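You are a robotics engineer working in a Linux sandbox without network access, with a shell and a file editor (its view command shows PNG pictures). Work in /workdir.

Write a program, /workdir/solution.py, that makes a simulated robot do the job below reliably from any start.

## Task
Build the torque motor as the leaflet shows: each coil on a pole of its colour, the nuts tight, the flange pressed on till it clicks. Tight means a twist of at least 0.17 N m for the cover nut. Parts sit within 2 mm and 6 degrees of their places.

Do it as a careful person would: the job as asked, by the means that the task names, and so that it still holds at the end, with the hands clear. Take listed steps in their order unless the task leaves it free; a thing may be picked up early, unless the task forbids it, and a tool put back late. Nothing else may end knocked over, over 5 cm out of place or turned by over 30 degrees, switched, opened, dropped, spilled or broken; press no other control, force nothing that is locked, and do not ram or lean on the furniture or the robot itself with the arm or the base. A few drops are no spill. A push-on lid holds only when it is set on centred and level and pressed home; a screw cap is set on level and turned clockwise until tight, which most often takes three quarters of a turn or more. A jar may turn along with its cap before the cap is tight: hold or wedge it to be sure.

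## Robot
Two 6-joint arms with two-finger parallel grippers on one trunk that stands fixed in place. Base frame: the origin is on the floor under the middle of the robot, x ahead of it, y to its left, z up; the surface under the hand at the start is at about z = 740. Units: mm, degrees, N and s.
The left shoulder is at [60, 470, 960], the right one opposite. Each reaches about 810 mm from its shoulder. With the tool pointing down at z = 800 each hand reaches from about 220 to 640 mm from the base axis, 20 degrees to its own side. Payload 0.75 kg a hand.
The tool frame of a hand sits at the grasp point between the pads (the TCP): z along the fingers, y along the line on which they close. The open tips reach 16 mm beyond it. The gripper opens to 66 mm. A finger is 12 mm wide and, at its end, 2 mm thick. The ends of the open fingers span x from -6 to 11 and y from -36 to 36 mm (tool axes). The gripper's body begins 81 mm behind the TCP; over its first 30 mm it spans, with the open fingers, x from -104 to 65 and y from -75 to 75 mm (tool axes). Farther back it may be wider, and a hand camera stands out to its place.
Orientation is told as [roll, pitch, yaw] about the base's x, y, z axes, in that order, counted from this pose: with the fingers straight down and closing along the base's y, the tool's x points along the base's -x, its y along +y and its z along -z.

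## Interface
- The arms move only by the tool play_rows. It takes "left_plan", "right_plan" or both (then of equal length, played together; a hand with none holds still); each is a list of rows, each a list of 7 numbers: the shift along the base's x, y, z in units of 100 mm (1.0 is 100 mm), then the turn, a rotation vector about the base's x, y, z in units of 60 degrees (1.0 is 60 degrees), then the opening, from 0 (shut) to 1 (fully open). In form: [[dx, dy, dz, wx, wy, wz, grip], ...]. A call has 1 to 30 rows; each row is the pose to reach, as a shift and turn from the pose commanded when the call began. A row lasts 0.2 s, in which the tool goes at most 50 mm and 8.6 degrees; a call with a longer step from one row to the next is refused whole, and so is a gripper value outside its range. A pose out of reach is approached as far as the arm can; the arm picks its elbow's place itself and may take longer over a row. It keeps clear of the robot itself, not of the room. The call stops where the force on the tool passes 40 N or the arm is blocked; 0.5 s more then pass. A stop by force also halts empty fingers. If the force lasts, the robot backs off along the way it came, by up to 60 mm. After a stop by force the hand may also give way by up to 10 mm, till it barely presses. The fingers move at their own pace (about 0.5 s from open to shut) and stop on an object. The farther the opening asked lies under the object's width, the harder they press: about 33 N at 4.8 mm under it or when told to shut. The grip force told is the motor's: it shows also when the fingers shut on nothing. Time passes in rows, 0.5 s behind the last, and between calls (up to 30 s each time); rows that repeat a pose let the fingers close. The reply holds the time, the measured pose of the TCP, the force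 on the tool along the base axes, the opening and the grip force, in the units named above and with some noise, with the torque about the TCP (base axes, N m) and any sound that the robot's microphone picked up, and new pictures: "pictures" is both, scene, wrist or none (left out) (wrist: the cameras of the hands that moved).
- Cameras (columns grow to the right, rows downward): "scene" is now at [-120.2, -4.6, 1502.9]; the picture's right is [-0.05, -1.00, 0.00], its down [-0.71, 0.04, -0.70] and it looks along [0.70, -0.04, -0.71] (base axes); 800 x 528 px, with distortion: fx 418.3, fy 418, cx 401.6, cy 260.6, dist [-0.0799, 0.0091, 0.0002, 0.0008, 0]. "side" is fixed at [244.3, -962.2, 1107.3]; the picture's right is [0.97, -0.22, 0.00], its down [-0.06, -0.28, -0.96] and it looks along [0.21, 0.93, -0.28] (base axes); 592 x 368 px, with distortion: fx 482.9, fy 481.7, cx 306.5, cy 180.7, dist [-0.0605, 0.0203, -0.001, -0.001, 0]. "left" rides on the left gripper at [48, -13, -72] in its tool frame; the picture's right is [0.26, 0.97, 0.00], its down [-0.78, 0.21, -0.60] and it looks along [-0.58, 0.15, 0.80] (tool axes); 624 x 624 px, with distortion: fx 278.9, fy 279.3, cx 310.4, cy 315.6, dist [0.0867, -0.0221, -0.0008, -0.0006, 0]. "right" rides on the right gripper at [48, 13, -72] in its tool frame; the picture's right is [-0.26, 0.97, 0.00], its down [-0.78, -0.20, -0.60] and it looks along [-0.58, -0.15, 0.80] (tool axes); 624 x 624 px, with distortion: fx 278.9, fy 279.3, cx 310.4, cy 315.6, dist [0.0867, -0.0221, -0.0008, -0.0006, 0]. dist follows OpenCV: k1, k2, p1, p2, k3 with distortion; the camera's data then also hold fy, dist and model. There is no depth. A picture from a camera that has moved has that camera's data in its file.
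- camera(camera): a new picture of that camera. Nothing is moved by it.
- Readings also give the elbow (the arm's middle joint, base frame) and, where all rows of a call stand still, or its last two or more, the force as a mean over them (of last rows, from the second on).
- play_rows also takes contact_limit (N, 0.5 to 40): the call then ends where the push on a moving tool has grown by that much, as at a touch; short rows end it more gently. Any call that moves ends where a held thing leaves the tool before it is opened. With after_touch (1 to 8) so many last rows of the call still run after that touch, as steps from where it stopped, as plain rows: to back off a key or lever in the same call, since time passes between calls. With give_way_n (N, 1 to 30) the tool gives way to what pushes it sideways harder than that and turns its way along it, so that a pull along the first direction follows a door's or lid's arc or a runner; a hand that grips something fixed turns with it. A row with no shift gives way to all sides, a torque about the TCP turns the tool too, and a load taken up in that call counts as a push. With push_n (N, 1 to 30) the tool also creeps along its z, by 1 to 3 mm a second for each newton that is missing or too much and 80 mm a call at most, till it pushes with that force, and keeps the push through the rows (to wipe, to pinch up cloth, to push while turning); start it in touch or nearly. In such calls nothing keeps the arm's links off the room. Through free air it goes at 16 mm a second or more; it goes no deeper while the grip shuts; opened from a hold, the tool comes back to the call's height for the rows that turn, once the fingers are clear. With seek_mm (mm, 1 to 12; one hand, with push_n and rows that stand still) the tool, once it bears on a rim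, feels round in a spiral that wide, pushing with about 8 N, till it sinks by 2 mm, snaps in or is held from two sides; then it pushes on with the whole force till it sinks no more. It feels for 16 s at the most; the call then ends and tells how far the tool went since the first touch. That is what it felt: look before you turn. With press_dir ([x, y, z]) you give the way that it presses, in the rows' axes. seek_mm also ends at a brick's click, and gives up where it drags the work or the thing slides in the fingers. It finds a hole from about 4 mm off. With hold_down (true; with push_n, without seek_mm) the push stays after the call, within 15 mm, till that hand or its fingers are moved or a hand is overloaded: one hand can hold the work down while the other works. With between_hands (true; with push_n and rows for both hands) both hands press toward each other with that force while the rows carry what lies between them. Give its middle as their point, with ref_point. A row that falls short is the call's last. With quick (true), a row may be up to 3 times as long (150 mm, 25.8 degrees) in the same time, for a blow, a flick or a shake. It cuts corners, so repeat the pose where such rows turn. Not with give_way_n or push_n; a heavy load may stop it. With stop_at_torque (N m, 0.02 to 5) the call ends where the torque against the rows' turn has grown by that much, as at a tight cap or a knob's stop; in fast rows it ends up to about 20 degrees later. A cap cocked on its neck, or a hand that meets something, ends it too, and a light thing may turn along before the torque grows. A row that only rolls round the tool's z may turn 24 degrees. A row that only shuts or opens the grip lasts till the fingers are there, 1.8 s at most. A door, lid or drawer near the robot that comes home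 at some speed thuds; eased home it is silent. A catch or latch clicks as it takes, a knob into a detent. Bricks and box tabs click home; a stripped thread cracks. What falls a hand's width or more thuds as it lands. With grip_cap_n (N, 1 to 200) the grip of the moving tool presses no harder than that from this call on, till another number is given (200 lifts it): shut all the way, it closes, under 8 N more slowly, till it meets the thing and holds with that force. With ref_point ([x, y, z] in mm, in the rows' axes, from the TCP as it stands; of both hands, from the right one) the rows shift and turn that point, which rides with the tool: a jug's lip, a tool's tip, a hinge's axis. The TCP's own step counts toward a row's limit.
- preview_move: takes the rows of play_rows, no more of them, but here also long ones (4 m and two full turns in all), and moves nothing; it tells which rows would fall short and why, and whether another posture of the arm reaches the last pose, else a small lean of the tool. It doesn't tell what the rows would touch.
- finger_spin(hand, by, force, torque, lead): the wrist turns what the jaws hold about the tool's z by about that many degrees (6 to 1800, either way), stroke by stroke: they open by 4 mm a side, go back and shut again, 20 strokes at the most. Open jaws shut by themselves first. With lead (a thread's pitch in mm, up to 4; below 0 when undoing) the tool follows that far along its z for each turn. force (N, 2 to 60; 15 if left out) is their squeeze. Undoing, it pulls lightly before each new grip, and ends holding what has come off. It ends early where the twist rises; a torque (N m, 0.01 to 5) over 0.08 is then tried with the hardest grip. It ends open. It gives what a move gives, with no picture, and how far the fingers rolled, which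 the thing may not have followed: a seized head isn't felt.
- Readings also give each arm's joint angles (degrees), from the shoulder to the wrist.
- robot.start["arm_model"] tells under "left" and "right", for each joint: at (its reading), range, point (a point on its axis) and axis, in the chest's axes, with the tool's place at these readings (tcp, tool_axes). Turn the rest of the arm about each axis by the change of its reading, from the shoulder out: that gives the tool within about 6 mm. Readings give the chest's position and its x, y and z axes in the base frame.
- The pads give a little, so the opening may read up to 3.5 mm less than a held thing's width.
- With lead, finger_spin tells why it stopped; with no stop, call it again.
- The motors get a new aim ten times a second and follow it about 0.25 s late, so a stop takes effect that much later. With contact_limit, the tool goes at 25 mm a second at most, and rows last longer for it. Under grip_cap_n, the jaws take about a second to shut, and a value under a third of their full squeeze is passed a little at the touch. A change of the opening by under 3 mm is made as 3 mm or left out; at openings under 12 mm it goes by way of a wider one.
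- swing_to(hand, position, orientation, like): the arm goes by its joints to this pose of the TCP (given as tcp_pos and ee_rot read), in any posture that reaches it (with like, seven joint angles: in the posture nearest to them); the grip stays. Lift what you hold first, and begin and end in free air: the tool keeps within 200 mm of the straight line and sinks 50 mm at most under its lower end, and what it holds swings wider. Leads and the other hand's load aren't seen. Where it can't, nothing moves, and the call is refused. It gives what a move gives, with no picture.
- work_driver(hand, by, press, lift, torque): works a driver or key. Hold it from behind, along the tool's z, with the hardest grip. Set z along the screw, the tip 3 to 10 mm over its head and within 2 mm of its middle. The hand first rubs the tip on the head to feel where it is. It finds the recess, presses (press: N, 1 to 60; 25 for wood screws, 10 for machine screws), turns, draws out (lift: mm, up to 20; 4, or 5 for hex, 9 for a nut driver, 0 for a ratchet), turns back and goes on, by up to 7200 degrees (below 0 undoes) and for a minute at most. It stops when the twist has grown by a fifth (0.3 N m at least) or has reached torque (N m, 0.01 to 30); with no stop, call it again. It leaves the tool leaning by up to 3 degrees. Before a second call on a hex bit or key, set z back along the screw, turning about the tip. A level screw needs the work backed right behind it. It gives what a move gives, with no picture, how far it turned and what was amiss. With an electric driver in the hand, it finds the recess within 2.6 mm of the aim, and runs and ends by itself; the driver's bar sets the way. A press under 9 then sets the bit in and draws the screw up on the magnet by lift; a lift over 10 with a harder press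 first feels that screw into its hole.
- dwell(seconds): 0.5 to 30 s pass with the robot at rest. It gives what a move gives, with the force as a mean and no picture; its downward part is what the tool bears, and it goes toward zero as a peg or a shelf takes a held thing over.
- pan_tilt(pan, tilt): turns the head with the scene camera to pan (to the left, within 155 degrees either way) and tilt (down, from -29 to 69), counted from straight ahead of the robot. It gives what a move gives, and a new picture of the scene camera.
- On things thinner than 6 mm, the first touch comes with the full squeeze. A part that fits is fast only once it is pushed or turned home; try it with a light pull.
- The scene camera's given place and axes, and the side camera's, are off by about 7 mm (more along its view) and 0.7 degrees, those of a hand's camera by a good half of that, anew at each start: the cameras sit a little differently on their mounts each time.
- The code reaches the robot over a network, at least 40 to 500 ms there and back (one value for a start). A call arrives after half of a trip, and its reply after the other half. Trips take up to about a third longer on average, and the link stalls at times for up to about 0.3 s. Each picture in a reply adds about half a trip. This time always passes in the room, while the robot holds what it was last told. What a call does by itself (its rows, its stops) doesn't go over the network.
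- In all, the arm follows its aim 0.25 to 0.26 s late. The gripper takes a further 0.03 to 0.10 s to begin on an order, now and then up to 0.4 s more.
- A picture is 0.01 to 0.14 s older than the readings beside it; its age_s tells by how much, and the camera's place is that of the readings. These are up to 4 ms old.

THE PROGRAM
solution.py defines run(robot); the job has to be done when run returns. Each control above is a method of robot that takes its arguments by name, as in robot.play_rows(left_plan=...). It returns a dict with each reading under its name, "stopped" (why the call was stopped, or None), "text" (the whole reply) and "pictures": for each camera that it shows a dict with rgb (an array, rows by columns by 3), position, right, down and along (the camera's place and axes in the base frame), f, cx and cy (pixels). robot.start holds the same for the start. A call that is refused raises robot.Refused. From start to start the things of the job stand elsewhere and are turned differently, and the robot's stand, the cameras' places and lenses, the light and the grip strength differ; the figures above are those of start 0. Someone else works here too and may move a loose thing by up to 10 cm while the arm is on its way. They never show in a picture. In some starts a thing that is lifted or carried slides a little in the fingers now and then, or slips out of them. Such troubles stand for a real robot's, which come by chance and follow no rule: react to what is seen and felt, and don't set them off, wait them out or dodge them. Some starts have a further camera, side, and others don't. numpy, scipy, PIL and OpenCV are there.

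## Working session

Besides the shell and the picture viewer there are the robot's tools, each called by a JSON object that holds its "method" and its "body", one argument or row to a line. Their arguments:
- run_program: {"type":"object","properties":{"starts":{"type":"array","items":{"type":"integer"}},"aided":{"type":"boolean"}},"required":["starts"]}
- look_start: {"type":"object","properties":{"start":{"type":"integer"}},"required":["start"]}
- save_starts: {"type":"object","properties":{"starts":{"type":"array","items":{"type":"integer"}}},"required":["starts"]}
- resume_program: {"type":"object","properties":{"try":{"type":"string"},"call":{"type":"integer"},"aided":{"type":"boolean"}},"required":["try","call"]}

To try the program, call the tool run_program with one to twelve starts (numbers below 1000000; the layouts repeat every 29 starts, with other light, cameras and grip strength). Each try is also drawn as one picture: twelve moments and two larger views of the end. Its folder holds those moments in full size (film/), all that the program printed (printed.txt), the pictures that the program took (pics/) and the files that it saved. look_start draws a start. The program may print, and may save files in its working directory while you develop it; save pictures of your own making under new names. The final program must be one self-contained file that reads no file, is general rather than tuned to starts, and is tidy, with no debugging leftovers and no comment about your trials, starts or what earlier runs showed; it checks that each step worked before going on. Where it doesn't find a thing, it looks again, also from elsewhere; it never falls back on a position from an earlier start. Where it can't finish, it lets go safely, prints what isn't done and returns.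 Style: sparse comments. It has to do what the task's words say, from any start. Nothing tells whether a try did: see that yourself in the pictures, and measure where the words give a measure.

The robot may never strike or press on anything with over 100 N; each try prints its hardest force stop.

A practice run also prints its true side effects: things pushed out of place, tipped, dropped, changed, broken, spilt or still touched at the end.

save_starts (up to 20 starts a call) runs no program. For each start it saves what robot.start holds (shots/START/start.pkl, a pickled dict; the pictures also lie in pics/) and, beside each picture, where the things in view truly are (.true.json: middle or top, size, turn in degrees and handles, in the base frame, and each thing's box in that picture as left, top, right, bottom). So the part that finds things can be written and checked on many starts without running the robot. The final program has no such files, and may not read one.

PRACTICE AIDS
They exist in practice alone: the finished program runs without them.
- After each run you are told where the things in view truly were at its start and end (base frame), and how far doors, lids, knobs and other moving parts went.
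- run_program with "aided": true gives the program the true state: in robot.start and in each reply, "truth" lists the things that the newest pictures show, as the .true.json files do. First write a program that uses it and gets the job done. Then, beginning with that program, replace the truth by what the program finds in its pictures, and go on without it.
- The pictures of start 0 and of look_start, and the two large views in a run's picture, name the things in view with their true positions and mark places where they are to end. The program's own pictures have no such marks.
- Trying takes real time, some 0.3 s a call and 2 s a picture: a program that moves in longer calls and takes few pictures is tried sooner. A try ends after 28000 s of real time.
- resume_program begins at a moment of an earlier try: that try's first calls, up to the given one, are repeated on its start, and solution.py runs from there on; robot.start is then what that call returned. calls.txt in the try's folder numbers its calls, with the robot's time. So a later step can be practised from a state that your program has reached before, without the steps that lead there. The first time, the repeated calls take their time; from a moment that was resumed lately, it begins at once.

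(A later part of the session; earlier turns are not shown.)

```bash
cd /workdir; ls; ls dev dev/src; wc -l dev/src/*.py; cat dev/src/00*.py 2>/dev/null; cat dev/src/10_arm.py
```

```text
dev
pics
runs
shots
solution.py
start0
dev:
an1.py
an2.py
an3.py
an4.py
an5.py
an6.py
build.sh
crop.py
debug.py
exp_seq.py
explib.py
explib2.py
geo2.py
geo_finger.py
geo_finger2.py
geo_finger3.py
geo_parts.py
geo_stator.py
kin.py
lag.py
layouts.pkl
lib.py
lib0.py
src
src_v1
test_plan.py
vis0.py

dev/src:
10_arm.py
20_vision.py
25_parts.py
30_hand.py
40_motor.py
50_plan.py
60_work.py
  315 dev/src/10_arm.py
  198 dev/src/20_vision.py
  110 dev/src/25_parts.py
  149 dev/src/30_hand.py
  144 dev/src/40_motor.py
  127 dev/src/50_plan.py
  406 dev/src/60_work.py
 1449 total
"""Builds the torque motor: coils, bearing, rotor, cover, nuts and flange, in the leaflet's order."""
import itertools
from dataclasses import dataclass

import cv2
import numpy as np
from scipy.spatial.transform import Rotation

rad, deg, norm = np.radians, np.degrees, np.linalg.norm
EYE = np.eye(3)
UP = EYE[2]
FLAT = np.array([1.0, 1.0, 0.0])
DOWN = np.diag([-1.0, 1.0, -1.0])
TABLE = 740.0


class Trouble(Exception):
    """A step did not work out."""


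class Stopped(Trouble):
    """A move ended before its last row."""


def turn(v):
    return cv2.Rodrigues(np.array(v, float))[0]


def rotvec(R):
    v = np.array([R[2, 1] - R[1, 2], R[0, 2] - R[2, 0], R[1, 0] - R[0, 1]]) / 2
    cosine = (np.trace(R) - 1) / 2
    if cosine < -0.9:
        return Rotation.from_matrix(R).as_rotvec()
    return v * np.arctan2(norm(v), cosine) / (norm(v) + 1e-15)


def wrap(a, period=2 * np.pi):
    return (a + period / 2) % period - period / 2


def bearing_of(v):
    return np.arctan2(v[1], v[0])


def polar(r, a, z=0.0):
    return np.array([r * np.cos(a), r * np.sin(a), z])


def attitude(heading, lean=0.0):
    """Tool axes with the hand camera facing `heading` and the fingers leaning that way."""
    return turn(UP * heading) @ turn([0, -lean, 0]) @ DOWN


def heading_of(R):
    return bearing_of(np.cross(R[:, 1], UP))


def righting(axis):
    """The smallest turn that makes `axis` vertical."""
    v = np.cross(axis, UP)
    return turn(v / (norm(v) + 1e-12) * np.arctan2(norm(v), axis[2]))


def slant(axis):
    return deg(np.arccos(np.clip(axis[2], -1, 1)))


def between(a, b, share):
    return a[0] + (b[0] - a[0]) * share, turn(rotvec(b[1] @ a[1].T) * share) @ a[1]


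# ---------------------------------------------------------------- arms

JOINTS = [0, 1, 3, 4, 5, 6]
FRICTION = rad([0.12, 0.6, 0.35, 0.09, 0.14, 0.15])
FRICTION_PER_MM = rad([0, 0.001, 0, 0, 0, 0])
SAG_PER_MM = rad([0, 0.0027, 0.0012, 0, 0.0013, 0])
YIELD_PER_NMM = rad(1e-3 / np.array([2.0, 2.3, 5.0, 0.6, 2.0, 0.3]))
SCATTER = rad([0.08, 0.16, 0.25, 0.12, 0.2, 0.16])
SUBSETS = [list(s) for n in range(1, 7) for s in itertools.combinations(range(6), n)]
SHOULDER = np.eye(6)[1]
FULL_OPEN = 66.0
FOREHAND = 200.0
UPPER_ARM, FOREARM = 306.0, 300.0
MOST_STRETCH = 597.0
MOST_STRAIN = 11.7


class Link:
    """The robot with its newest readings."""

    def __init__(self, robot):
        self.robot, self.reading, self.arms = robot, dict(robot.start), []
        self.clicks = 0

    def call(self, name, **arguments):
        try:
            reply = getattr(self.robot, name)(**arguments)
        except self.robot.Refused as refusal:
            raise Trouble(f'{name} was refused: {refusal}')
        self.reading.update(reply)
        self.clicks += any(sound in str(reply.get('heard')) for sound in ('click', 'snap'))
        for arm in self.arms:
            arm.update()
        return reply


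class Arm:
    """One arm, steered joint by joint so that friction, sag and encoder offsets are made up for."""

    def __init__(self, link, side):
        self.link, self.side = link, side
        model = link.reading['arm_model'][side]
        chest = np.array(link.reading['chest position'])
        self.zero = rad(np.array(model['at'])[JOINTS])
        self.limits = rad(np.array(model['range'])[JOINTS])
        self.points = np.array(model['point'])[JOINTS] + chest
        self.axes = np.array(model['axis'])[JOINTS]
        self.axes /= norm(self.axes, axis=1)[:, None]
        self.home = (np.array(model['tcp']) + chest, Rotation.from_matrix(np.array(model['tool_axes']).T).as_matrix())
        self.shoulder = self.points[1]
        self.offsets = np.zeros(6)
        self.sag = np.zeros(6)
        self.load = 0.0
        self.grip = 1.0
        self.aim = None
        self.update()

    def forward(self, q):
        R, t, axes, points = EYE, np.zeros(3), np.empty((6, 3)), np.empty((6, 3))
        for i, (a, p, angle) in enumerate(zip(self.axes, self.points, q - self.zero)):
            axes[i], points[i] = R @ a, R @ p + t
            R = R @ turn(a * angle)
            t = points[i] - R @ p
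        P = R @ self.home[0] + t
        return P, R @ self.home[1], np.vstack([np.cross(axes, P - points).T, axes.T])

    def true(self, q):
        return self.forward(q + self.offsets)

    def inverse(self, P, R, q=None):
        """Joint readings at which the tool is truly at (P, R), or None."""
        if q is None:
            waist = self.outward(P - FOREHAND * R[:, 2])
            q = np.array([waist, 0.4, 1.4, 0, 1.2, wrap(waist - heading_of(R))])
        weights = np.array([1, 1, 1, 1e4, 1e4, 1e4])
        for n in range(30):
            p, r, J = self.true(q)
            e = np.r_[P - p, rotvec(R @ r.T)]
            if norm(e[:3]) < 0.02 and norm(e[3:]) < (1e-4 if n < 15 else 0.03):
                inside = (q > self.limits[:, 0] + rad([3, 3, 14, 3, 3, 3])) & (q < self.limits[:, 1] - rad(3))
                return q if inside.all() else None
            d = np.linalg.solve(J.T @ (J * weights[:, None]) + 30 * np.eye(6), J.T @ (e * weights))
            q = q + d / max(1.0, np.abs(d).max() / 0.4)
        return None

    def update(self):
        r, side = self.link.reading, self.side
        told = rad(np.array(r[side + '_joint angles'])[JOINTS])
        P, R, J = self.forward(told)
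        seen = Rotation.from_euler('xyz', r[side + '_ee_rot'], degrees=True).as_matrix() @ DOWN
        e = np.r_[(r[side + '_tcp_pos'] - P) / 100, rotvec(seen @ R.T), np.zeros(6)]
        self.q = told + np.linalg.lstsq(np.vstack([J[:3] / 100, J[3:], np.eye(6)]), e, rcond=None)[0]
        self.P, self.R, self.J = self.true(self.q)
        self.opening = r[side + '_opening']
        self.torque = np.array(r[side + '_ft_torque'])

    def outward(self, P):
        return bearing_of(P[:2] - self.shoulder[:2])

    def stretch(self, P, R):
        return norm(P - FOREHAND * R[:, 2] - self.shoulder)

    def strain(self, P, R, load):
        """Gravity's torque on the shoulder in N m; near MOST_STRAIN the shoulder can hardly lift."""
        wrist = P - FOREHAND * R[:, 2] - self.shoulder
        cosine = (UPPER_ARM ** 2 + wrist @ wrist - FOREARM ** 2) / (2 * UPPER_ARM * norm(wrist))
        elbow = UPPER_ARM * np.cos(np.arcsin(wrist[2] / norm(wrist)) + np.arccos(min(cosine, 1)))
        return (8.27 * elbow + 8.65 * norm(wrist[:2]) + (5.2 + load) * norm((P - self.shoulder)[:2])) / 1000

    def raised(self, P, R, floor):
        """The point P lifted to the height `floor` and drawn in as far as the arm's length needs."""
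        wrist = np.r_[P[:2], max(P[2], floor)] - FOREHAND * R[:, 2] - self.shoulder
        wrist[:2] *= min(1.0, np.sqrt(MOST_STRETCH ** 2 - wrist[2] ** 2) / norm(wrist[:2]))
        return wrist + FOREHAND * R[:, 2] + self.shoulder

    def order(self, q, way=0.0, push=0.0):
        """The pose to ask for, so that joints turning the given ways come to q and press down with `push`."""
        lever = -self.forward(q)[2][2]
        lead = way * (FRICTION + FRICTION_PER_MM * lever)
        return self.forward(q + lead - self.sag + lever * (YIELD_PER_NMM * (push - self.load) - SAG_PER_MM))[:2]

    def resync(self):
        """Gives an absolute aim, as the aim is not known at the start or after a stop."""
        P, R = self.order(self.q)
        angles = Rotation.from_matrix(R @ DOWN).as_euler('xyz', degrees=True)
        self.link.call('swing_to', hand=self.side, position=P.tolist(), orientation=angles.tolist(),
                       like=np.insert(deg(self.q), 2, 0.0).tolist())
        self.aim = P, R

    def play(self, aims, opening=None, pictures='none', **options):
        """Sets the opening, then plays the poses as rows."""
        if self.aim is None:
            self.resync()
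        steps, last = [self.aim] if opening is not None or not aims else [], self.aim
        if opening is not None:
            self.grip = float(np.clip(opening / FULL_OPEN, 0, 1))
        for aim in aims:
            n = int(max(norm(aim[0] - last[0]) / 44, deg(norm(rotvec(aim[1] @ last[1].T))) / 8.2)) + 1
            steps += [between(last, aim, (k + 1) / n) for k in range(n)]
            last = aim
        for i in range(0, len(steps), 30):
            (P0, R0), part = self.aim, steps[i:i + 30]
            rows = [[*np.round(np.r_[(P - P0) / 100, deg(rotvec(R @ R0.T)) / 60], 7).tolist(), self.grip] for P, R in part]
            stopped = self.link.call('play_rows', **{self.side + '_plan': rows}, pictures=pictures, **options)['stopped']
            self.aim = None if stopped else part[-1]
            if stopped:
                raise Stopped(stopped)

    def follow(self, path, learn=True, slower=1, **options):
        """Runs through joint targets, each joint aimed ahead by its friction."""
        start, last, aims = self.q, self.q, []
        for q in path:
            way = np.where(np.abs(q - last) > rad(0.02), np.sign(q - last), 0)
            climb = rad(max(0.35, 3 * (MOST_STRAIN - self.strain(*self.true(last)[:2], self.load))))
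            rows = slower * max(1, int(np.ceil((last[1] - q[1]) / climb)))
            aims += [self.order(step, way) for step in np.linspace(last, q, rows + 1)[1:]]
            last = q
        self.play(aims, **options)
        if learn and np.abs(self.q - last).max() < rad(1.5):
            miss = np.clip(self.q - last, -rad(0.6), rad(0.6))
            self.sag += miss * np.where((way == 0) | (np.abs(self.q - start) < rad(0.04)), 0.08, 0.15)

    def persist(self, plan, **options):
        """Follows a planned path; as friction alone can trip the force limit, it goes on once more slowly."""
        try:
            self.follow(self.eased(plan()), **options)
        except Stopped as stop:
            if 'force' not in str(stop):
                raise
            self.follow(self.eased(plan()), slower=3, **options)

    def line(self, waypoints, speed):
        """Joint targets along straight lines through true poses, `speed` mm a row."""
        path, q, last = [], self.q, (self.P, self.R)
        for pose in waypoints:
            n = int(max(norm(pose[0] - last[0]) / speed, deg(norm(rotvec(pose[1] @ last[1].T))) / 7.6)) + 1
            for k in range(n):
                q = self.inverse(*between(last, pose, (k + 1) / n), q)
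                if q is None:
                    raise Trouble(f'the {self.side} arm cannot reach {np.round(pose[0])}')
                path.append(q)
            last = pose
        return path

    def eased(self, path):
        before = path[-2] if len(path) > 1 else self.q
        long = norm(self.true(path[-1])[0] - self.true(before)[0]) > 12
        return path[:-1] + [0.75 * path[-1] + 0.25 * before] * int(long) + path[-1:]

    def go(self, P, R, speed=25.0, **options):
        self.persist(lambda: self.line([(P, R)], speed), **options)

    def lift(self, height, speed=10.0):
        P, R = self.raised(self.P, self.R, self.P[2] + height), self.R
        for _ in range(4):
            if self.P[2] < P[2] - 0.35 * height:
                self.go(P, R, speed)

    def route(self, P, R, floor):
        """Up to the height `floor`, over to (P, R) joint by joint, and down."""
        path = self.line([(self.raised(self.P, self.R, floor), self.R)], 25) if self.P[2] < floor - 8 else []
        first, end = path[-1] if path else self.q, self.inverse(P, R)
        above = self.inverse(self.raised(P, R, floor), R, end)
        if end is None or above is None:
            raise Trouble(f'the {self.side} arm cannot reach {np.round(P)}')
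        n = int(max(np.abs(above - first).max() / rad(7), norm(self.true(above)[0] - self.true(first)[0]) / 36)) + 1
        for q in np.linspace(first, above, n + 1)[1:]:
            p, r, _ = self.true(q)
            higher = self.inverse(self.raised(p, r, floor), r, q) if p[2] < floor - 8 else q
            path.append(q if higher is None else higher)
        if P[2] < floor:
            path += list(np.linspace(above, end, int((floor - P[2]) / 18) + 2)[1:])
        return path

    def travel(self, P, R, floor, **options):
        self.persist(lambda: self.route(P, R, floor), **options)

    def jacobian(self, tip):
        return np.vstack([self.J[:3] + np.cross(self.J[3:].T, self.R @ tip).T, self.J[3:]])

    def nudge(self, tip, depth, shift=np.zeros(3), spin=0.0):
        """Moves the tool point `tip` by `depth` with the shoulder alone, and by `shift` and `spin` without the elbow."""
        J, joints = self.jacobian(tip), np.eye(6)[[0, 1, 3, 4, 5]]
        weights = np.diag([1, 1, 1, 25, 25, 60])
        d = np.linalg.lstsq(weights @ J @ joints.T, weights @ np.r_[shift, 0, 0, spin], rcond=None)[0] @ joints
        q = self.q + d - SHOULDER * depth / J[2, 1]
        self.follow([(self.q + q) / 2] * int(norm(shift) > 3) + [q], learn=False)

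    def settle(self, P, R, tip, side=0.5, height=1.5, tilt=0.8, spin=3.0, tries=12, along=UP):
        """Nudges as few joints as needed until the tool point `tip` is where it is in the pose (P, R)."""
        weights = np.diag(1 / np.array([side, side, height, rad(tilt), rad(tilt), rad(spin)]))
        weights[:2, 2] = -along[:2] / along[2] / side
        for attempt in range(tries + 1):
            e = weights @ np.r_[P + R @ tip - self.P - self.R @ tip, rotvec(R @ self.R.T)]
            off = max(norm(e[:2]), abs(e[2]), norm(e[3:5]), abs(e[5]))
            if off < max(1, 2 * attempt / tries) or attempt == tries:
                return off
            J, options = weights @ self.jacobian(tip), []
            for s in SUBSETS:
                d = np.linalg.solve(J[:, s].T @ J[:, s] + 200 * np.eye(len(s)), J[:, s].T @ e)
                risk = np.minimum((J[:, s] ** 2).sum(0) * SCATTER[s] ** 2, 2.0).sum()
                options.append((norm(e - J[:, s] @ d) ** 2 + 0.15 * risk, s, d))
            _, s, d = min(options, key=lambda o: o[0])
            self.follow([self.q + d @ np.eye(6)[s]])
```

```bash
cd /workdir; cat dev/src/20_vision.py
```

```text
# ---------------------------------------------------------------- pictures and shapes

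def sample(image, uv):
    flat = np.ascontiguousarray(uv, np.float32).reshape(-1, 2)
    padded = np.resize(flat, (len(flat) // 1000 + 1, 1000, 2))
    values = cv2.remap(image, padded, None, cv2.INTER_LINEAR, borderMode=cv2.BORDER_CONSTANT)
    return values.reshape(-1, *image.shape[2:])[:len(flat)].reshape(*uv.shape[:-1], *image.shape[2:])


def grid(*axes):
    return np.stack(np.meshgrid(*axes, indexing='ij'), -1).reshape(-1, len(axes))


def circle(r, z, n=24):
    a = (np.arange(n) + 0.5) * 2 * np.pi / n
    return np.c_[r * np.cos(a), r * np.sin(a), np.full(n, z)]


def span(reach, step):
    return np.arange(-int(reach / step), int(reach / step) + 1) * float(step)


def grain_of(lab):
    """Per pixel, the direction of its edge as a doubled angle, with a length of up to 1."""
    gx, gy = (cv2.Sobel(lab, -1, dx, 1 - dx, scale=1 / 8) for dx in (1, 0))
    xx, yy, xy = (cv2.GaussianBlur((a * b).sum(2), (0, 0), 0.8) for a, b in ((gx, gx), (gy, gy), (gx, gy)))
    return np.dstack([xx - yy, 2 * xy]) / (xx + yy + 6)[..., None]


class Picture:
    """A camera picture with its lens, its pose (R, t) and the pixels that nothing of the robot hides."""

    def __init__(self, data):
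        self.focal = np.array([data['f'], data.get('fy', data['f'])])
        self.centre = np.array([data['cx'], data['cy']])
        self.lens = np.array(data.get('dist', np.zeros(5)), float)
        self.R = Rotation.from_matrix(np.array([data['right'], data['down'], data['along']]).T).as_matrix()
        self.t = np.array(data['position'], float)
        self.lab = cv2.GaussianBlur(cv2.cvtColor(np.asarray(data['rgb'], np.float32) / 255, cv2.COLOR_RGB2Lab), (0, 0), 0.7)
        self.free = np.pad(np.ones(np.array(self.lab.shape[:2]) - 8, np.float32), 4)
        self.grain = grain_of(self.lab)
        self.blurred = {0: self.grain}

    def distort(self, x):
        k1, k2, p1, p2, k3 = self.lens
        a, b = x[..., 0], x[..., 1]
        r2 = np.minimum(a * a + b * b, 3.0)
        gain = 1 + r2 * (k1 + r2 * (k2 + r2 * k3))
        bent = [a * gain + 2 * p1 * a * b + p2 * (r2 + 2 * a * a), b * gain + p1 * (r2 + 2 * b * b) + 2 * p2 * a * b]
        return np.stack(bent, -1) * self.focal + self.centre

    def project(self, P):
        X = (P - self.t) @ self.R
        return self.distort(X[..., :2] / np.maximum(X[..., 2:], 1.0))

    def blank(self, P):
        """Takes the outline of these points out of what may be looked at."""
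        mask = np.zeros(self.free.shape, np.uint8)
        pixels = self.project(P[(P - self.t) @ self.R[:, 2] > 12]).round().astype(np.int32)
        cv2.fillConvexPoly(mask, cv2.convexHull(pixels), 1)
        self.free[cv2.dilate(mask, np.ones((9, 9))) > 0] = 0

    def colour(self, P):
        """The name of the colour that most of these points have."""
        uv = self.project(P)
        lab = sample(self.lab, uv)[sample(self.free, uv) > 0.99]
        if len(lab) < 4:
            return None
        light, a, b = np.median(lab, 0)
        if np.hypot(a, b) < 16:
            return 'dark' if light < 55 else 'pale'
        return ['green', 'blue', 'red', 'orange', 'yellow', 'green'][np.digitize(deg(np.arctan2(b, a)), [-140, -30, 53, 80, 116])]

    def outline(self, P, T):
        """Pixels and unit normals of edge points P with tangents T."""
        uv = self.project(P)
        d = self.project(P + 0.1 * T) - uv
        return uv, d[..., ::-1] * [1, -1] / (norm(d, axis=-1, keepdims=True) + 1e-9)

    def agreement(self, uv, normals, blur=0):
        """Per point, how well the picture's edges run the expected way: 1 along, 0 no edge, -1 across."""
        if blur not in self.blurred:
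            self.blurred[blur] = cv2.GaussianBlur(self.grain, (0, 0), blur)
        x, y = normals[..., 0], normals[..., 1]
        grain = sample(self.blurred[blur], uv)
        return (grain[..., 0] * (x * x - y * y) + grain[..., 1] * 2 * x * y) * sample(self.free, uv)

    def edges(self, uv, normals, reach):
        """Shift along each normal to the best colour edge, and that edge's strength."""
        steps = np.arange(-reach - 1, reach + 1.01, 0.5)
        across = uv[:, None] + steps[:, None] * normals[:, None]
        along = normals[:, None, ::-1] * [1, -1]
        profile = sum(sample(self.lab, across + k * along) for k in (-1, 0, 1)) / 3
        slope, steps = norm(profile[:, 2:] - profile[:, :-2], axis=2), steps[1:-1]
        peak = (slope[:, 1:-1] >= slope[:, :-2]) & (slope[:, 1:-1] > slope[:, 2:])
        merit = peak * np.sqrt(slope[:, 1:-1]) * np.exp(-0.5 * (steps[1:-1] / reach) ** 2)
        k, i = merit.argmax(1) + 1, np.arange(len(uv))
        a, b, c = slope[i, k - 1], slope[i, k], slope[i, k + 1]
        return steps[k] + 0.5 * np.clip(0.5 * (a - c) / np.minimum(a - 2 * b + c, -1e-6), -1, 1), b * peak.any(1)


def hidden(P, eye, solids):
    """Which points lie behind upright cylinders (x, y, radius, bottom, top)."""
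    x, y, r, z0, z1 = np.reshape(solids, (-1, 5)).T
    d = eye - P
    ox, oy, dz = P[:, :1] - x, P[:, 1:2] - y, np.where(np.abs(d[:, 2:]) < 1e-6, 1e-6, d[:, 2:])
    a, b = (d[:, :2] ** 2).sum(1, keepdims=True) + 1e-9, ox * d[:, :1] + oy * d[:, 1:2]
    root = np.sqrt(np.maximum(b * b - a * (ox * ox + oy * oy - (r - 0.15) ** 2), 0))
    za, zb = (z0 + 0.15 - P[:, 2:]) / dz, (z1 - 0.15 - P[:, 2:]) / dz
    near = np.maximum(np.maximum((-b - root) / a, np.minimum(za, zb)), 0)
    return (np.minimum(np.minimum((-b + root) / a, np.maximum(za, zb)), 1) > near).any(1)


class Shape:
    """Upright cylinders (x, y, radius, bottom, top) and the circles (x, y, radius, height) that show on them."""

    def __init__(self, solids=(), circles=(), spacing=2.5, masks=()):
        self.solids, self.circles, self.spacing = list(solids), list(circles), spacing
        self.masks = self.solids + list(masks)

    def points(self, eye):
        """Edge points seen from `eye`, with their tangents."""
        P, T = [], []
        for x, y, r, z in self.circles:
            rim = circle(1, 0, int(np.clip(2 * np.pi * r / self.spacing, 8, 120)))
            P.append(r * rim + [x, y, z])
            T.append(np.cross(UP, rim))
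        for x, y, r, z0, z1 in self.solids:
            d = eye[:2] - [x, y]
            heights = np.arange(z0 + 2, z1 - 1.5, self.spacing)
            for sign in (-1, 1) if norm(d) > 1.2 * r else ():
                P.append(polar(r, bearing_of(d) + sign * np.arccos(r / norm(d))) + [x, y, 0] + heights[:, None] * UP)
                T.append(np.tile(UP, (len(heights), 1)))
        P, T = np.vstack(P), np.vstack(T)
        seen = ~hidden(P, eye, self.masks)
        return P[seen], T[seen]


def placed(picture, shape, R, t):
    P, T = shape.points((picture.t - t) @ R)
    return P @ R.T + t, T @ R.T


def search(picture, shape, R, t, shifts, blur=0):
    """How well the shape's edges show with it shifted by each of `shifts`."""
    P, T = placed(picture, shape, R, t)
    uv, normals = picture.outline(P, T)
    scores = [picture.agreement(picture.project(P + part[:, None]), normals, blur).mean(1)
              for part in np.array_split(shifts, len(shifts) * len(P) // 40000 + 1)]
    return np.concatenate(scores)


class Fit:
    """A shape's pose refined on the picture's edges; `doubt` is the prior spread (mm, degrees) along `axes`."""

    def __init__(self, picture, shape, R, t, doubt, axes=EYE, reaches=(4, 3, 2, 2), pivot=(0, 0, 0)):
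        basis = np.kron(np.eye(2), axes) * np.r_[doubt[:3], rad(doubt[3:])]
        total = np.zeros(6)
        self.R, self.t, self.support, self.count, self.in_view = R, t, 0.0, 0, 0.0
        for reach in reaches:
            P, T = placed(picture, shape, self.R, self.t)
            uv, normals = picture.outline(P, T)
            free = sample(picture.free, uv) > 0.99
            if free.sum() < 12:
                self.support = 0.0
                return
            P, uv, normals = P[free], uv[free], normals[free]
            shift, strength = picture.edges(uv, normals, reach)
            middle = self.t + self.R @ pivot
            moves = np.stack([((picture.project(P + 0.05 * e) - uv) * normals).sum(1) / 0.05 for e in EYE], 1)
            J = np.c_[moves, np.cross(P - middle, moves)]
            A, step = J @ basis, np.zeros(6)
            for _ in range(5):
                miss = shift - A @ step
                weight = np.clip(strength / 4 - 0.4, 0, 1) / (1 + (miss / (reach / 4)) ** 2) ** 2 / (reach / 4) ** 2
                step = np.linalg.solve(A.T @ (A * weight[:, None]) + np.eye(6), A.T @ (weight * shift) - total)
            total += step
            move = basis @ step
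            self.R = turn(move[3:]) @ self.R
            self.t = middle + move[:3] - self.R @ pivot
            self.support, self.count = np.mean((np.abs(miss) < 0.8) & (strength > 2.5)), len(P)
            self.in_view = free.mean()
            self.information = J.T @ (J * weight[:, None])


def round_things(picture, height, radii, middle, reach, cell, most):
    """Places on the table around `middle` where level circles of these radii show at this height, best first."""
    xs, ys = (x + span(reach, cell) for x in middle[:2])
    uv = picture.project(grid(xs, ys, [TABLE + height])).reshape(len(xs), len(ys), 2)
    grain = grain_of(sample(picture.lab, uv)) * cv2.erode(sample(picture.free, uv), np.ones((3, 3)))[..., None]
    x, y = np.meshgrid(*[span(max(radii) + 3 * cell, cell)] * 2)
    ring = sum(np.exp(-0.5 * ((np.hypot(x, y) - r) / (0.8 * cell)) ** 2) for r in radii)
    waves = [ring * wave(2 * np.arctan2(y, x)) / ring.sum() for wave in (np.cos, np.sin)]
    score = sum(cv2.filter2D(grain[..., k], -1, waves[k], borderType=cv2.BORDER_CONSTANT) for k in (0, 1))
    i, j = np.nonzero((score == cv2.dilate(score, np.ones((9, 9)))) & (score > 0.3))
    return [np.array([xs[i[k]], ys[j[k]], TABLE]) for k in np.argsort(-score[i, j])[:most]]
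```

```bash
cd /workdir; cat dev/src/25_parts.py dev/src/30_hand.py
```

```text
# ---------------------------------------------------------------- the parts

def rings(*sizes, at=(0, 0)):
    return [(at[0], at[1], *size) for size in sizes]


def on_table(xy):
    return np.array([xy[0], xy[1], TABLE])


POLES = [polar(46, k * np.pi / 3) for k in range(6)]
STUDS = [polar(70, np.pi / 2 + k * 2 * np.pi / 3) for k in range(3)]
CENTRE = np.zeros(3)


@dataclass(eq=False)
class Kind:
    """A kind of part. Heights count from its foot; `gates` and `seat` from the table."""
    name: str
    shape: Shape
    face: tuple     # height and radii of the circles seen from above
    tints: list     # radius, height and possible colours of rings on it
    body: list      # radius, bottom and top of the cylinders that it fills
    width: float    # between the pads
    grip: float     # height at which it is gripped
    gates: tuple    # heights of its foot where it meets something that it slides onto
    seat: float     # height of its foot where the sliding ends
    weight: float = 0.3

    @property
    def radius(self):
        return max(r for r, _, _ in self.body)

    @property
    def height(self):
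        return max(top for _, _, top in self.body)

    def solids(self, t, margin=0.0):
        return [(t[0], t[1], r + margin, t[2] + z0, t[2] + z1) for r, z0, z1 in self.body]


COIL_SHAPE = Shape(rings((14.5, 2, 22)), rings((15, 23.5), (8.12, 23.05), (15, 0.4), *[(14.6, z) for z in (3.15, 7.75, 16.25, 21)]),
                   1.8, rings((14.85, 21.8, 22.7)))
COLOURS = {'red': ('red',), 'yellow': ('yellow', 'orange'), 'blue': ('blue',)}
COILS = [Kind(colour + ' coil', COIL_SHAPE, (23.5, (15, 8.15)), [(10.5, 23.5, shades), (13, 23.5, shades)], [(15, 0, 24)],
              width=30, grip=15, gates=(41,), seat=16) for colour, shades in COLOURS.items()]
BEARING = Kind('ball bearing', Shape((), rings((15.9, 9.1), (13.25, 10), (9.1, 10), (6.45, 8.85)), 1.5),
               (9.5, (15.9, 13.25, 9.1, 6.45)), [(11.2, 10, ('red', 'orange')), (4, 5, ('green', 'dark', 'pale'))], [(16, 0, 10)],
               width=32, grip=8, gates=(65.5,), seat=44)
ROTOR = Kind('magnet rotor', Shape((), rings((58, 7.65), (55.4, 7.7), (31.3, 7.7), (20, 35.7), (11, 42.5)), 2.5,
                                   rings((21, 8, 35), (12, 35, 42))),
             (7.7, (58, 55.4, 31.3)), [(45, 7.7, ('dark', 'pale'))], [(58, 0, 8), (21, 8, 36), (12, 36, 43)],
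             width=42, grip=22, gates=(65.5, 55.5), seat=44, weight=2.4)
COVER = Kind('motor cover', Shape(rings((27.9, 6, 19)), rings((82, 5.3), (27.9, 5.9), (27.9, 19.5), (21.8, 19.5))),
             (19.5, (27.9, 21.8)), [(25, 19.5, ('dark', 'pale'))], [(82, 0, 6), (28, 6, 20)],
             width=56, grip=14, gates=(80, 73), seat=56, weight=1.0)
BRASS = ('yellow', 'orange', 'pale')
NUT = Kind('cover nut', Shape(rings((12.1, 8.2, 18.2), (7.45, 0, 8.2)), rings((12.1, 18.2), (3.15, 18.3), (12.1, 8.2), (7.45, 0.2)), 1.2),
           (18.2, (12.1, 3.15)), [(6, 18.2, BRASS), (9.5, 18.2, BRASS)], [(7.5, 0, 8), (12.5, 8, 19)],
           width=25, grip=13, gates=(73,), seat=67.5)
FLANGE = Kind('output flange', Shape(rings((27, 0, 14.1)), rings((27, 14.1), (27, 6.7), (27, 0.5)), 2),
              (14.1, (27,)), [(r, 14.1, ('red', 'orange', 'yellow')) for r in (8, 24)], [(27, 0, 15)],
              width=54, grip=9, gates=(86.5,), seat=82, weight=0.8)
COVER_HOLES = Shape((), [(*stud[:2], 3.45, 4.9) for stud in STUDS], 1.2, rings((28, 6, 20)))
NUT_TIGHT, FLANGE_HOME = 61.3, 80.8


@dataclass(eq=False)
class Part:
    """A part that stands on the table; only the cover has a yaw."""
    kind: Kind
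    t: np.ndarray
    yaw: float = 0.0


def locate(picture, kind, near, reach):
    shifts = grid(span(reach, 1), span(reach, 1), [-3, 0, 3] if reach > 5 else [0])
    scores = search(picture, kind.shape, EYE, on_table(near), shifts)
    return Fit(picture, kind.shape, EYE, on_table(near) + shifts[scores.argmax()], [2, 2, 3, 0.6, 0.6, 0.01])


def looks_like(picture, kind, fit, least):
    return fit.support > least and all(picture.colour(fit.t + circle(r, z) @ fit.R.T) in shades for r, z, shades in kind.tints)


def scan(picture, middle, reach):
    """The parts that a picture shows on the table around `middle`."""
    found, parts = [], []
    for kinds, most in ((COILS, 10), ([NUT], 8), ([BEARING], 3), ([FLANGE], 3), ([ROTOR], 2), ([COVER], 2)):
        for t in round_things(picture, *kinds[0].face, middle, reach, 1.5, most):
            fit = locate(picture, kinds[0], t, 3)
            if fit.in_view > 0.55:
                found += [(fit.support, Part(kind, on_table(fit.t))) for kind in kinds if looks_like(picture, kind, fit, 0.6)]
    for _, part in sorted(found, key=lambda f: -f[0]):
        if not any(overlap(part, other) for other in parts):
            parts.append(part)
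    return parts


def overlap(a, b):
    return norm(a.t - b.t) < 0.8 * (a.kind.radius + b.kind.radius)


def cover_yaw(picture, fit):
    """The turn about its axis that makes the cover's holes match the picture."""
    yaws = rad(np.arange(0, 120, 0.5))
    scores = [search(picture, COVER_HOLES, fit.R @ turn(UP * yaw), fit.t, np.zeros((1, 3)))[0] for yaw in yaws]
    return fit.R @ turn(UP * yaws[np.argmax(scores)])


# ---------------------------------------------------------------- hand cameras

class Fingers:
    """The two fingers in tool axes; y counts outward from the pad."""
    LINES = np.array([[(8.84, 3.68, 13.19), (17.01, 20.84, -26.86)], [(4.09, 0.04, 16.58), (0.84, 0.12, 16.37)],
                      [(-2.79, 0.34, 13.03), (-24.72, 6.47, -47.27)]])
    WEDGE = np.array([(7.7, 0, 16.8), (-2, 0, 16.8), (7.9, 2.4, 16.8), (-2, 2.4, 16.8), (-27.3, 7.2, -54.3), (19.5, 5.7, -39),
                      (19.8, 26.7, -40.5), (-22, 26.7, -40.5)])
    KNUCKLE = np.array([(19.5, 5.7, -39), (19.8, 26.7, -40.5), (28.8, 5.7, -49), (26, 50, -47), (26, 90, -70), (-30, 90, -75),
                        (-18.6, 7.4, -59), (-27.3, 7.2, -54.3), (-25, 10, -85), (19.7, 28, -59.5)])

    def __init__(self, opening):
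        self.opening = opening

    def both(self, P):
        return [(P + [0, self.opening / 2, 0]) * [1, sign, 1] for sign in (-1, 1)]

    def points(self, eye):
        P, T = [], []
        for sign, lines in zip((-1, 1), self.both(self.LINES)):
            for (a, b), n, way in zip(lines, (24, 6, 24), (-1, 1, 1)):
                P.append(np.linspace(a, b, n))
                T.append(np.tile((b - a) / norm(b - a) * sign * way, (n, 1)))
        return np.vstack(P), np.vstack(T)

    def blank(self, picture):
        """Takes the fingers out of a picture whose pose is given in tool axes."""
        for corners in self.both(self.WEDGE) + self.both(self.KNUCKLE):
            pairs = np.array(list(itertools.combinations(corners, 2)))
            picture.blank(np.linspace(pairs[:, 0], pairs[:, 1], 12).reshape(-1, 3))

    def hull(self):
        """Points on the fingers and on the gripper's body."""
        edges = [np.linspace(self.WEDGE[a], self.WEDGE[b], 12) for a, b in ((0, 5), (1, 4), (2, 6), (3, 7))]
        faces = [(edges[a] + edges[b]) / 2 for a, b in ((0, 1), (2, 3))]
        body = [(x, y, -81) for x in (-30, 0, 30) for y in np.linspace(-75, 75, 9)]
        body += [(x, y, -81) for x in (-104, -70, 48, 65) for y in (-22, 0, 22)]
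        return np.vstack(self.both(np.vstack(edges + faces)) + [body])


def find_mount(data, side, opening):
    """The hand camera's pose in tool axes, measured on the fingers' outline, and how well that fitted."""
    s = 1 if side == 'left' else -1
    picture, fingers = Picture(data), Fingers(opening)
    picture.R = Rotation.from_matrix([[0.256 * s, -0.7758, -0.5767], [0.9667, 0.2055 * s, 0.1528 * s],
                                      [0, -0.5966, 0.8025]]).as_matrix()
    picture.t = np.array([48.3, -12.8 * s, -72.5])
    P, T = fingers.points(picture.t)
    normals, shifts = picture.outline(P, T)[1], grid(*[span(12, 1)] * 3)
    shade = np.minimum(cv2.GaussianBlur(picture.lab[..., 0], (0, 0), 1.5), 45)
    contrast = np.concatenate([(sample(shade, uv - 3 * normals) - sample(shade, uv + 3 * normals)).mean(1)
                               for uv in (picture.project(P + part[:, None]) for part in np.split(shifts, 25))])
    fit = Fit(picture, fingers, EYE, shifts[contrast.argmax()], [3, 3, 3, 0.25, 0.25, 0.25], pivot=picture.t)
    return fit.R.T @ picture.R, (picture.t - fit.t) @ fit.R, fit.support


GRIP_POINT = np.array([2.5, 0.0, 11.0])


def gripping(point, R):
    return point - R @ GRIP_POINT, R


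def clearance(P, solids):
    """The least distance from points to upright cylinders."""
    x, y, r, z0, z1 = np.reshape(solids, (-1, 5)).T
    out, over = np.hypot(P[:, :1] - x, P[:, 1:2] - y) - r, P[:, 2:] - z1
    return (np.hypot(np.maximum(out, 0), np.maximum(over, 0)) + np.minimum(np.maximum(out, over), 0)).min(initial=99)


class Hand(Arm):
    """An arm with its camera and the part that it holds, whose pose (R, t) is kept in tool axes."""

    def __init__(self, link, side):
        super().__init__(link, side)
        self.mount = self.kind = self.held = self.origin = None
        self.measure_mount(link.reading['pictures'][side])

    def measure_mount(self, data):
        R, t, support = find_mount(data, self.side, self.opening)
        if self.mount is None or support > self.mount_support:
            self.mount, self.mount_support = (R, t), support

    def look(self):
        self.play([], pictures='wrist')
        picture = Picture(self.link.reading['pictures'][self.side])
        picture.R, picture.t = self.mount
        Fingers(self.opening).blank(picture)
        picture.R, picture.t = self.R @ self.mount[0], self.P + self.R @ self.mount[1]
        picture.hand, picture.q, picture.tool = self, self.q, (self.P, self.R)
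        return picture

    def efforts(self, point, opening, solids, lean, headings, rise, load=0.0, back=np.inf):
        """For each heading, how awkward it is to grip at `point` and to lift by `rise`; inf where it can't be done."""
        hull, costs = Fingers(opening).hull(), np.full(len(headings), np.inf)
        solids = np.array([s for s in solids if np.hypot(*(point[:2] - s[:2])) < 170 + s[2]])
        for i, heading in enumerate(headings):
            swing = abs(wrap(heading - self.outward(point)))
            if swing > rad(126):
                continue
            P, R = gripping(point, attitude(heading, lean))
            stretch = max(self.stretch(P, R), self.stretch(P + rise * UP, R))
            if 215 < stretch < MOST_STRETCH:
                body = hull @ R.T + P
                # The leaflet leans away from the line `back`.
                room = min(clearance(body, solids), (back + 0.45 * (body[:, 2] - TABLE) - body[:, 0]).min())
                if room > 0.5:
                    spare = MOST_STRAIN - self.strain(P, R, load)
                    costs[i] = (abs(deg(lean)) / 6 + max(0, stretch - 565) / 6 + 4 * max(0, 1.4 - spare) + 25 * max(0, 0.4 - spare)
                                + 25 / min(room, 10) + swing)
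        return costs

    def reaches(self, point, R):
        q = self.inverse(*gripping(point, R))
        return q is not None and q[4] > rad(12)

    def foot(self):
        return self.P + self.R @ self.held[1]

    def carrying(self, point, R):
        """The pose near the attitude R in which the held part stands upright with its foot at `point`."""
        R = righting(R @ self.held[0][:, 2]) @ R
        return point - R @ self.held[1], R

    def measure_held(self, picture):
        """Measures how the part sits between the fingers; a tilt of a degree is within what the picture can tell."""
        kind, R, t = self.kind, self.R @ self.held[0], self.foot()
        if not self.holds():
            raise Trouble(f'the {kind.name} is lost')
        shifts = grid(span(9, 1), [0], span(9, 1)) @ self.R.T
        t = t + shifts[search(picture, kind.shape, R, t, shifts).argmax()]
        fit = Fit(picture, kind.shape, R, t, [1.5, 0.7, 1.5, 1.5, 3, 0.01], axes=self.R, pivot=UP * kind.grip)
        if fit.support < 0.4:
            raise Trouble(f'the {kind.name} does not sit well in the fingers')
        tilt = rotvec(fit.R @ R.T)
        doubt = rad(1.2 if kind.radius < 20 else 0.3)
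        self.held = self.R.T @ turn(tilt * max(0, 1 - doubt / (norm(tilt) + 1e-9))) @ R, (fit.t - self.P) @ self.R
        return fit

    def holds(self):
        return self.kind is not None and abs(self.opening - self.kind.width + 1) < 3.5

    def let_go(self):
        opening = max(self.opening + 6, 35)
        self.play([self.order(self.q)] if self.aim else [])
        self.kind, self.held, self.load = None, None, 0.0
        self.play([], opening)
```

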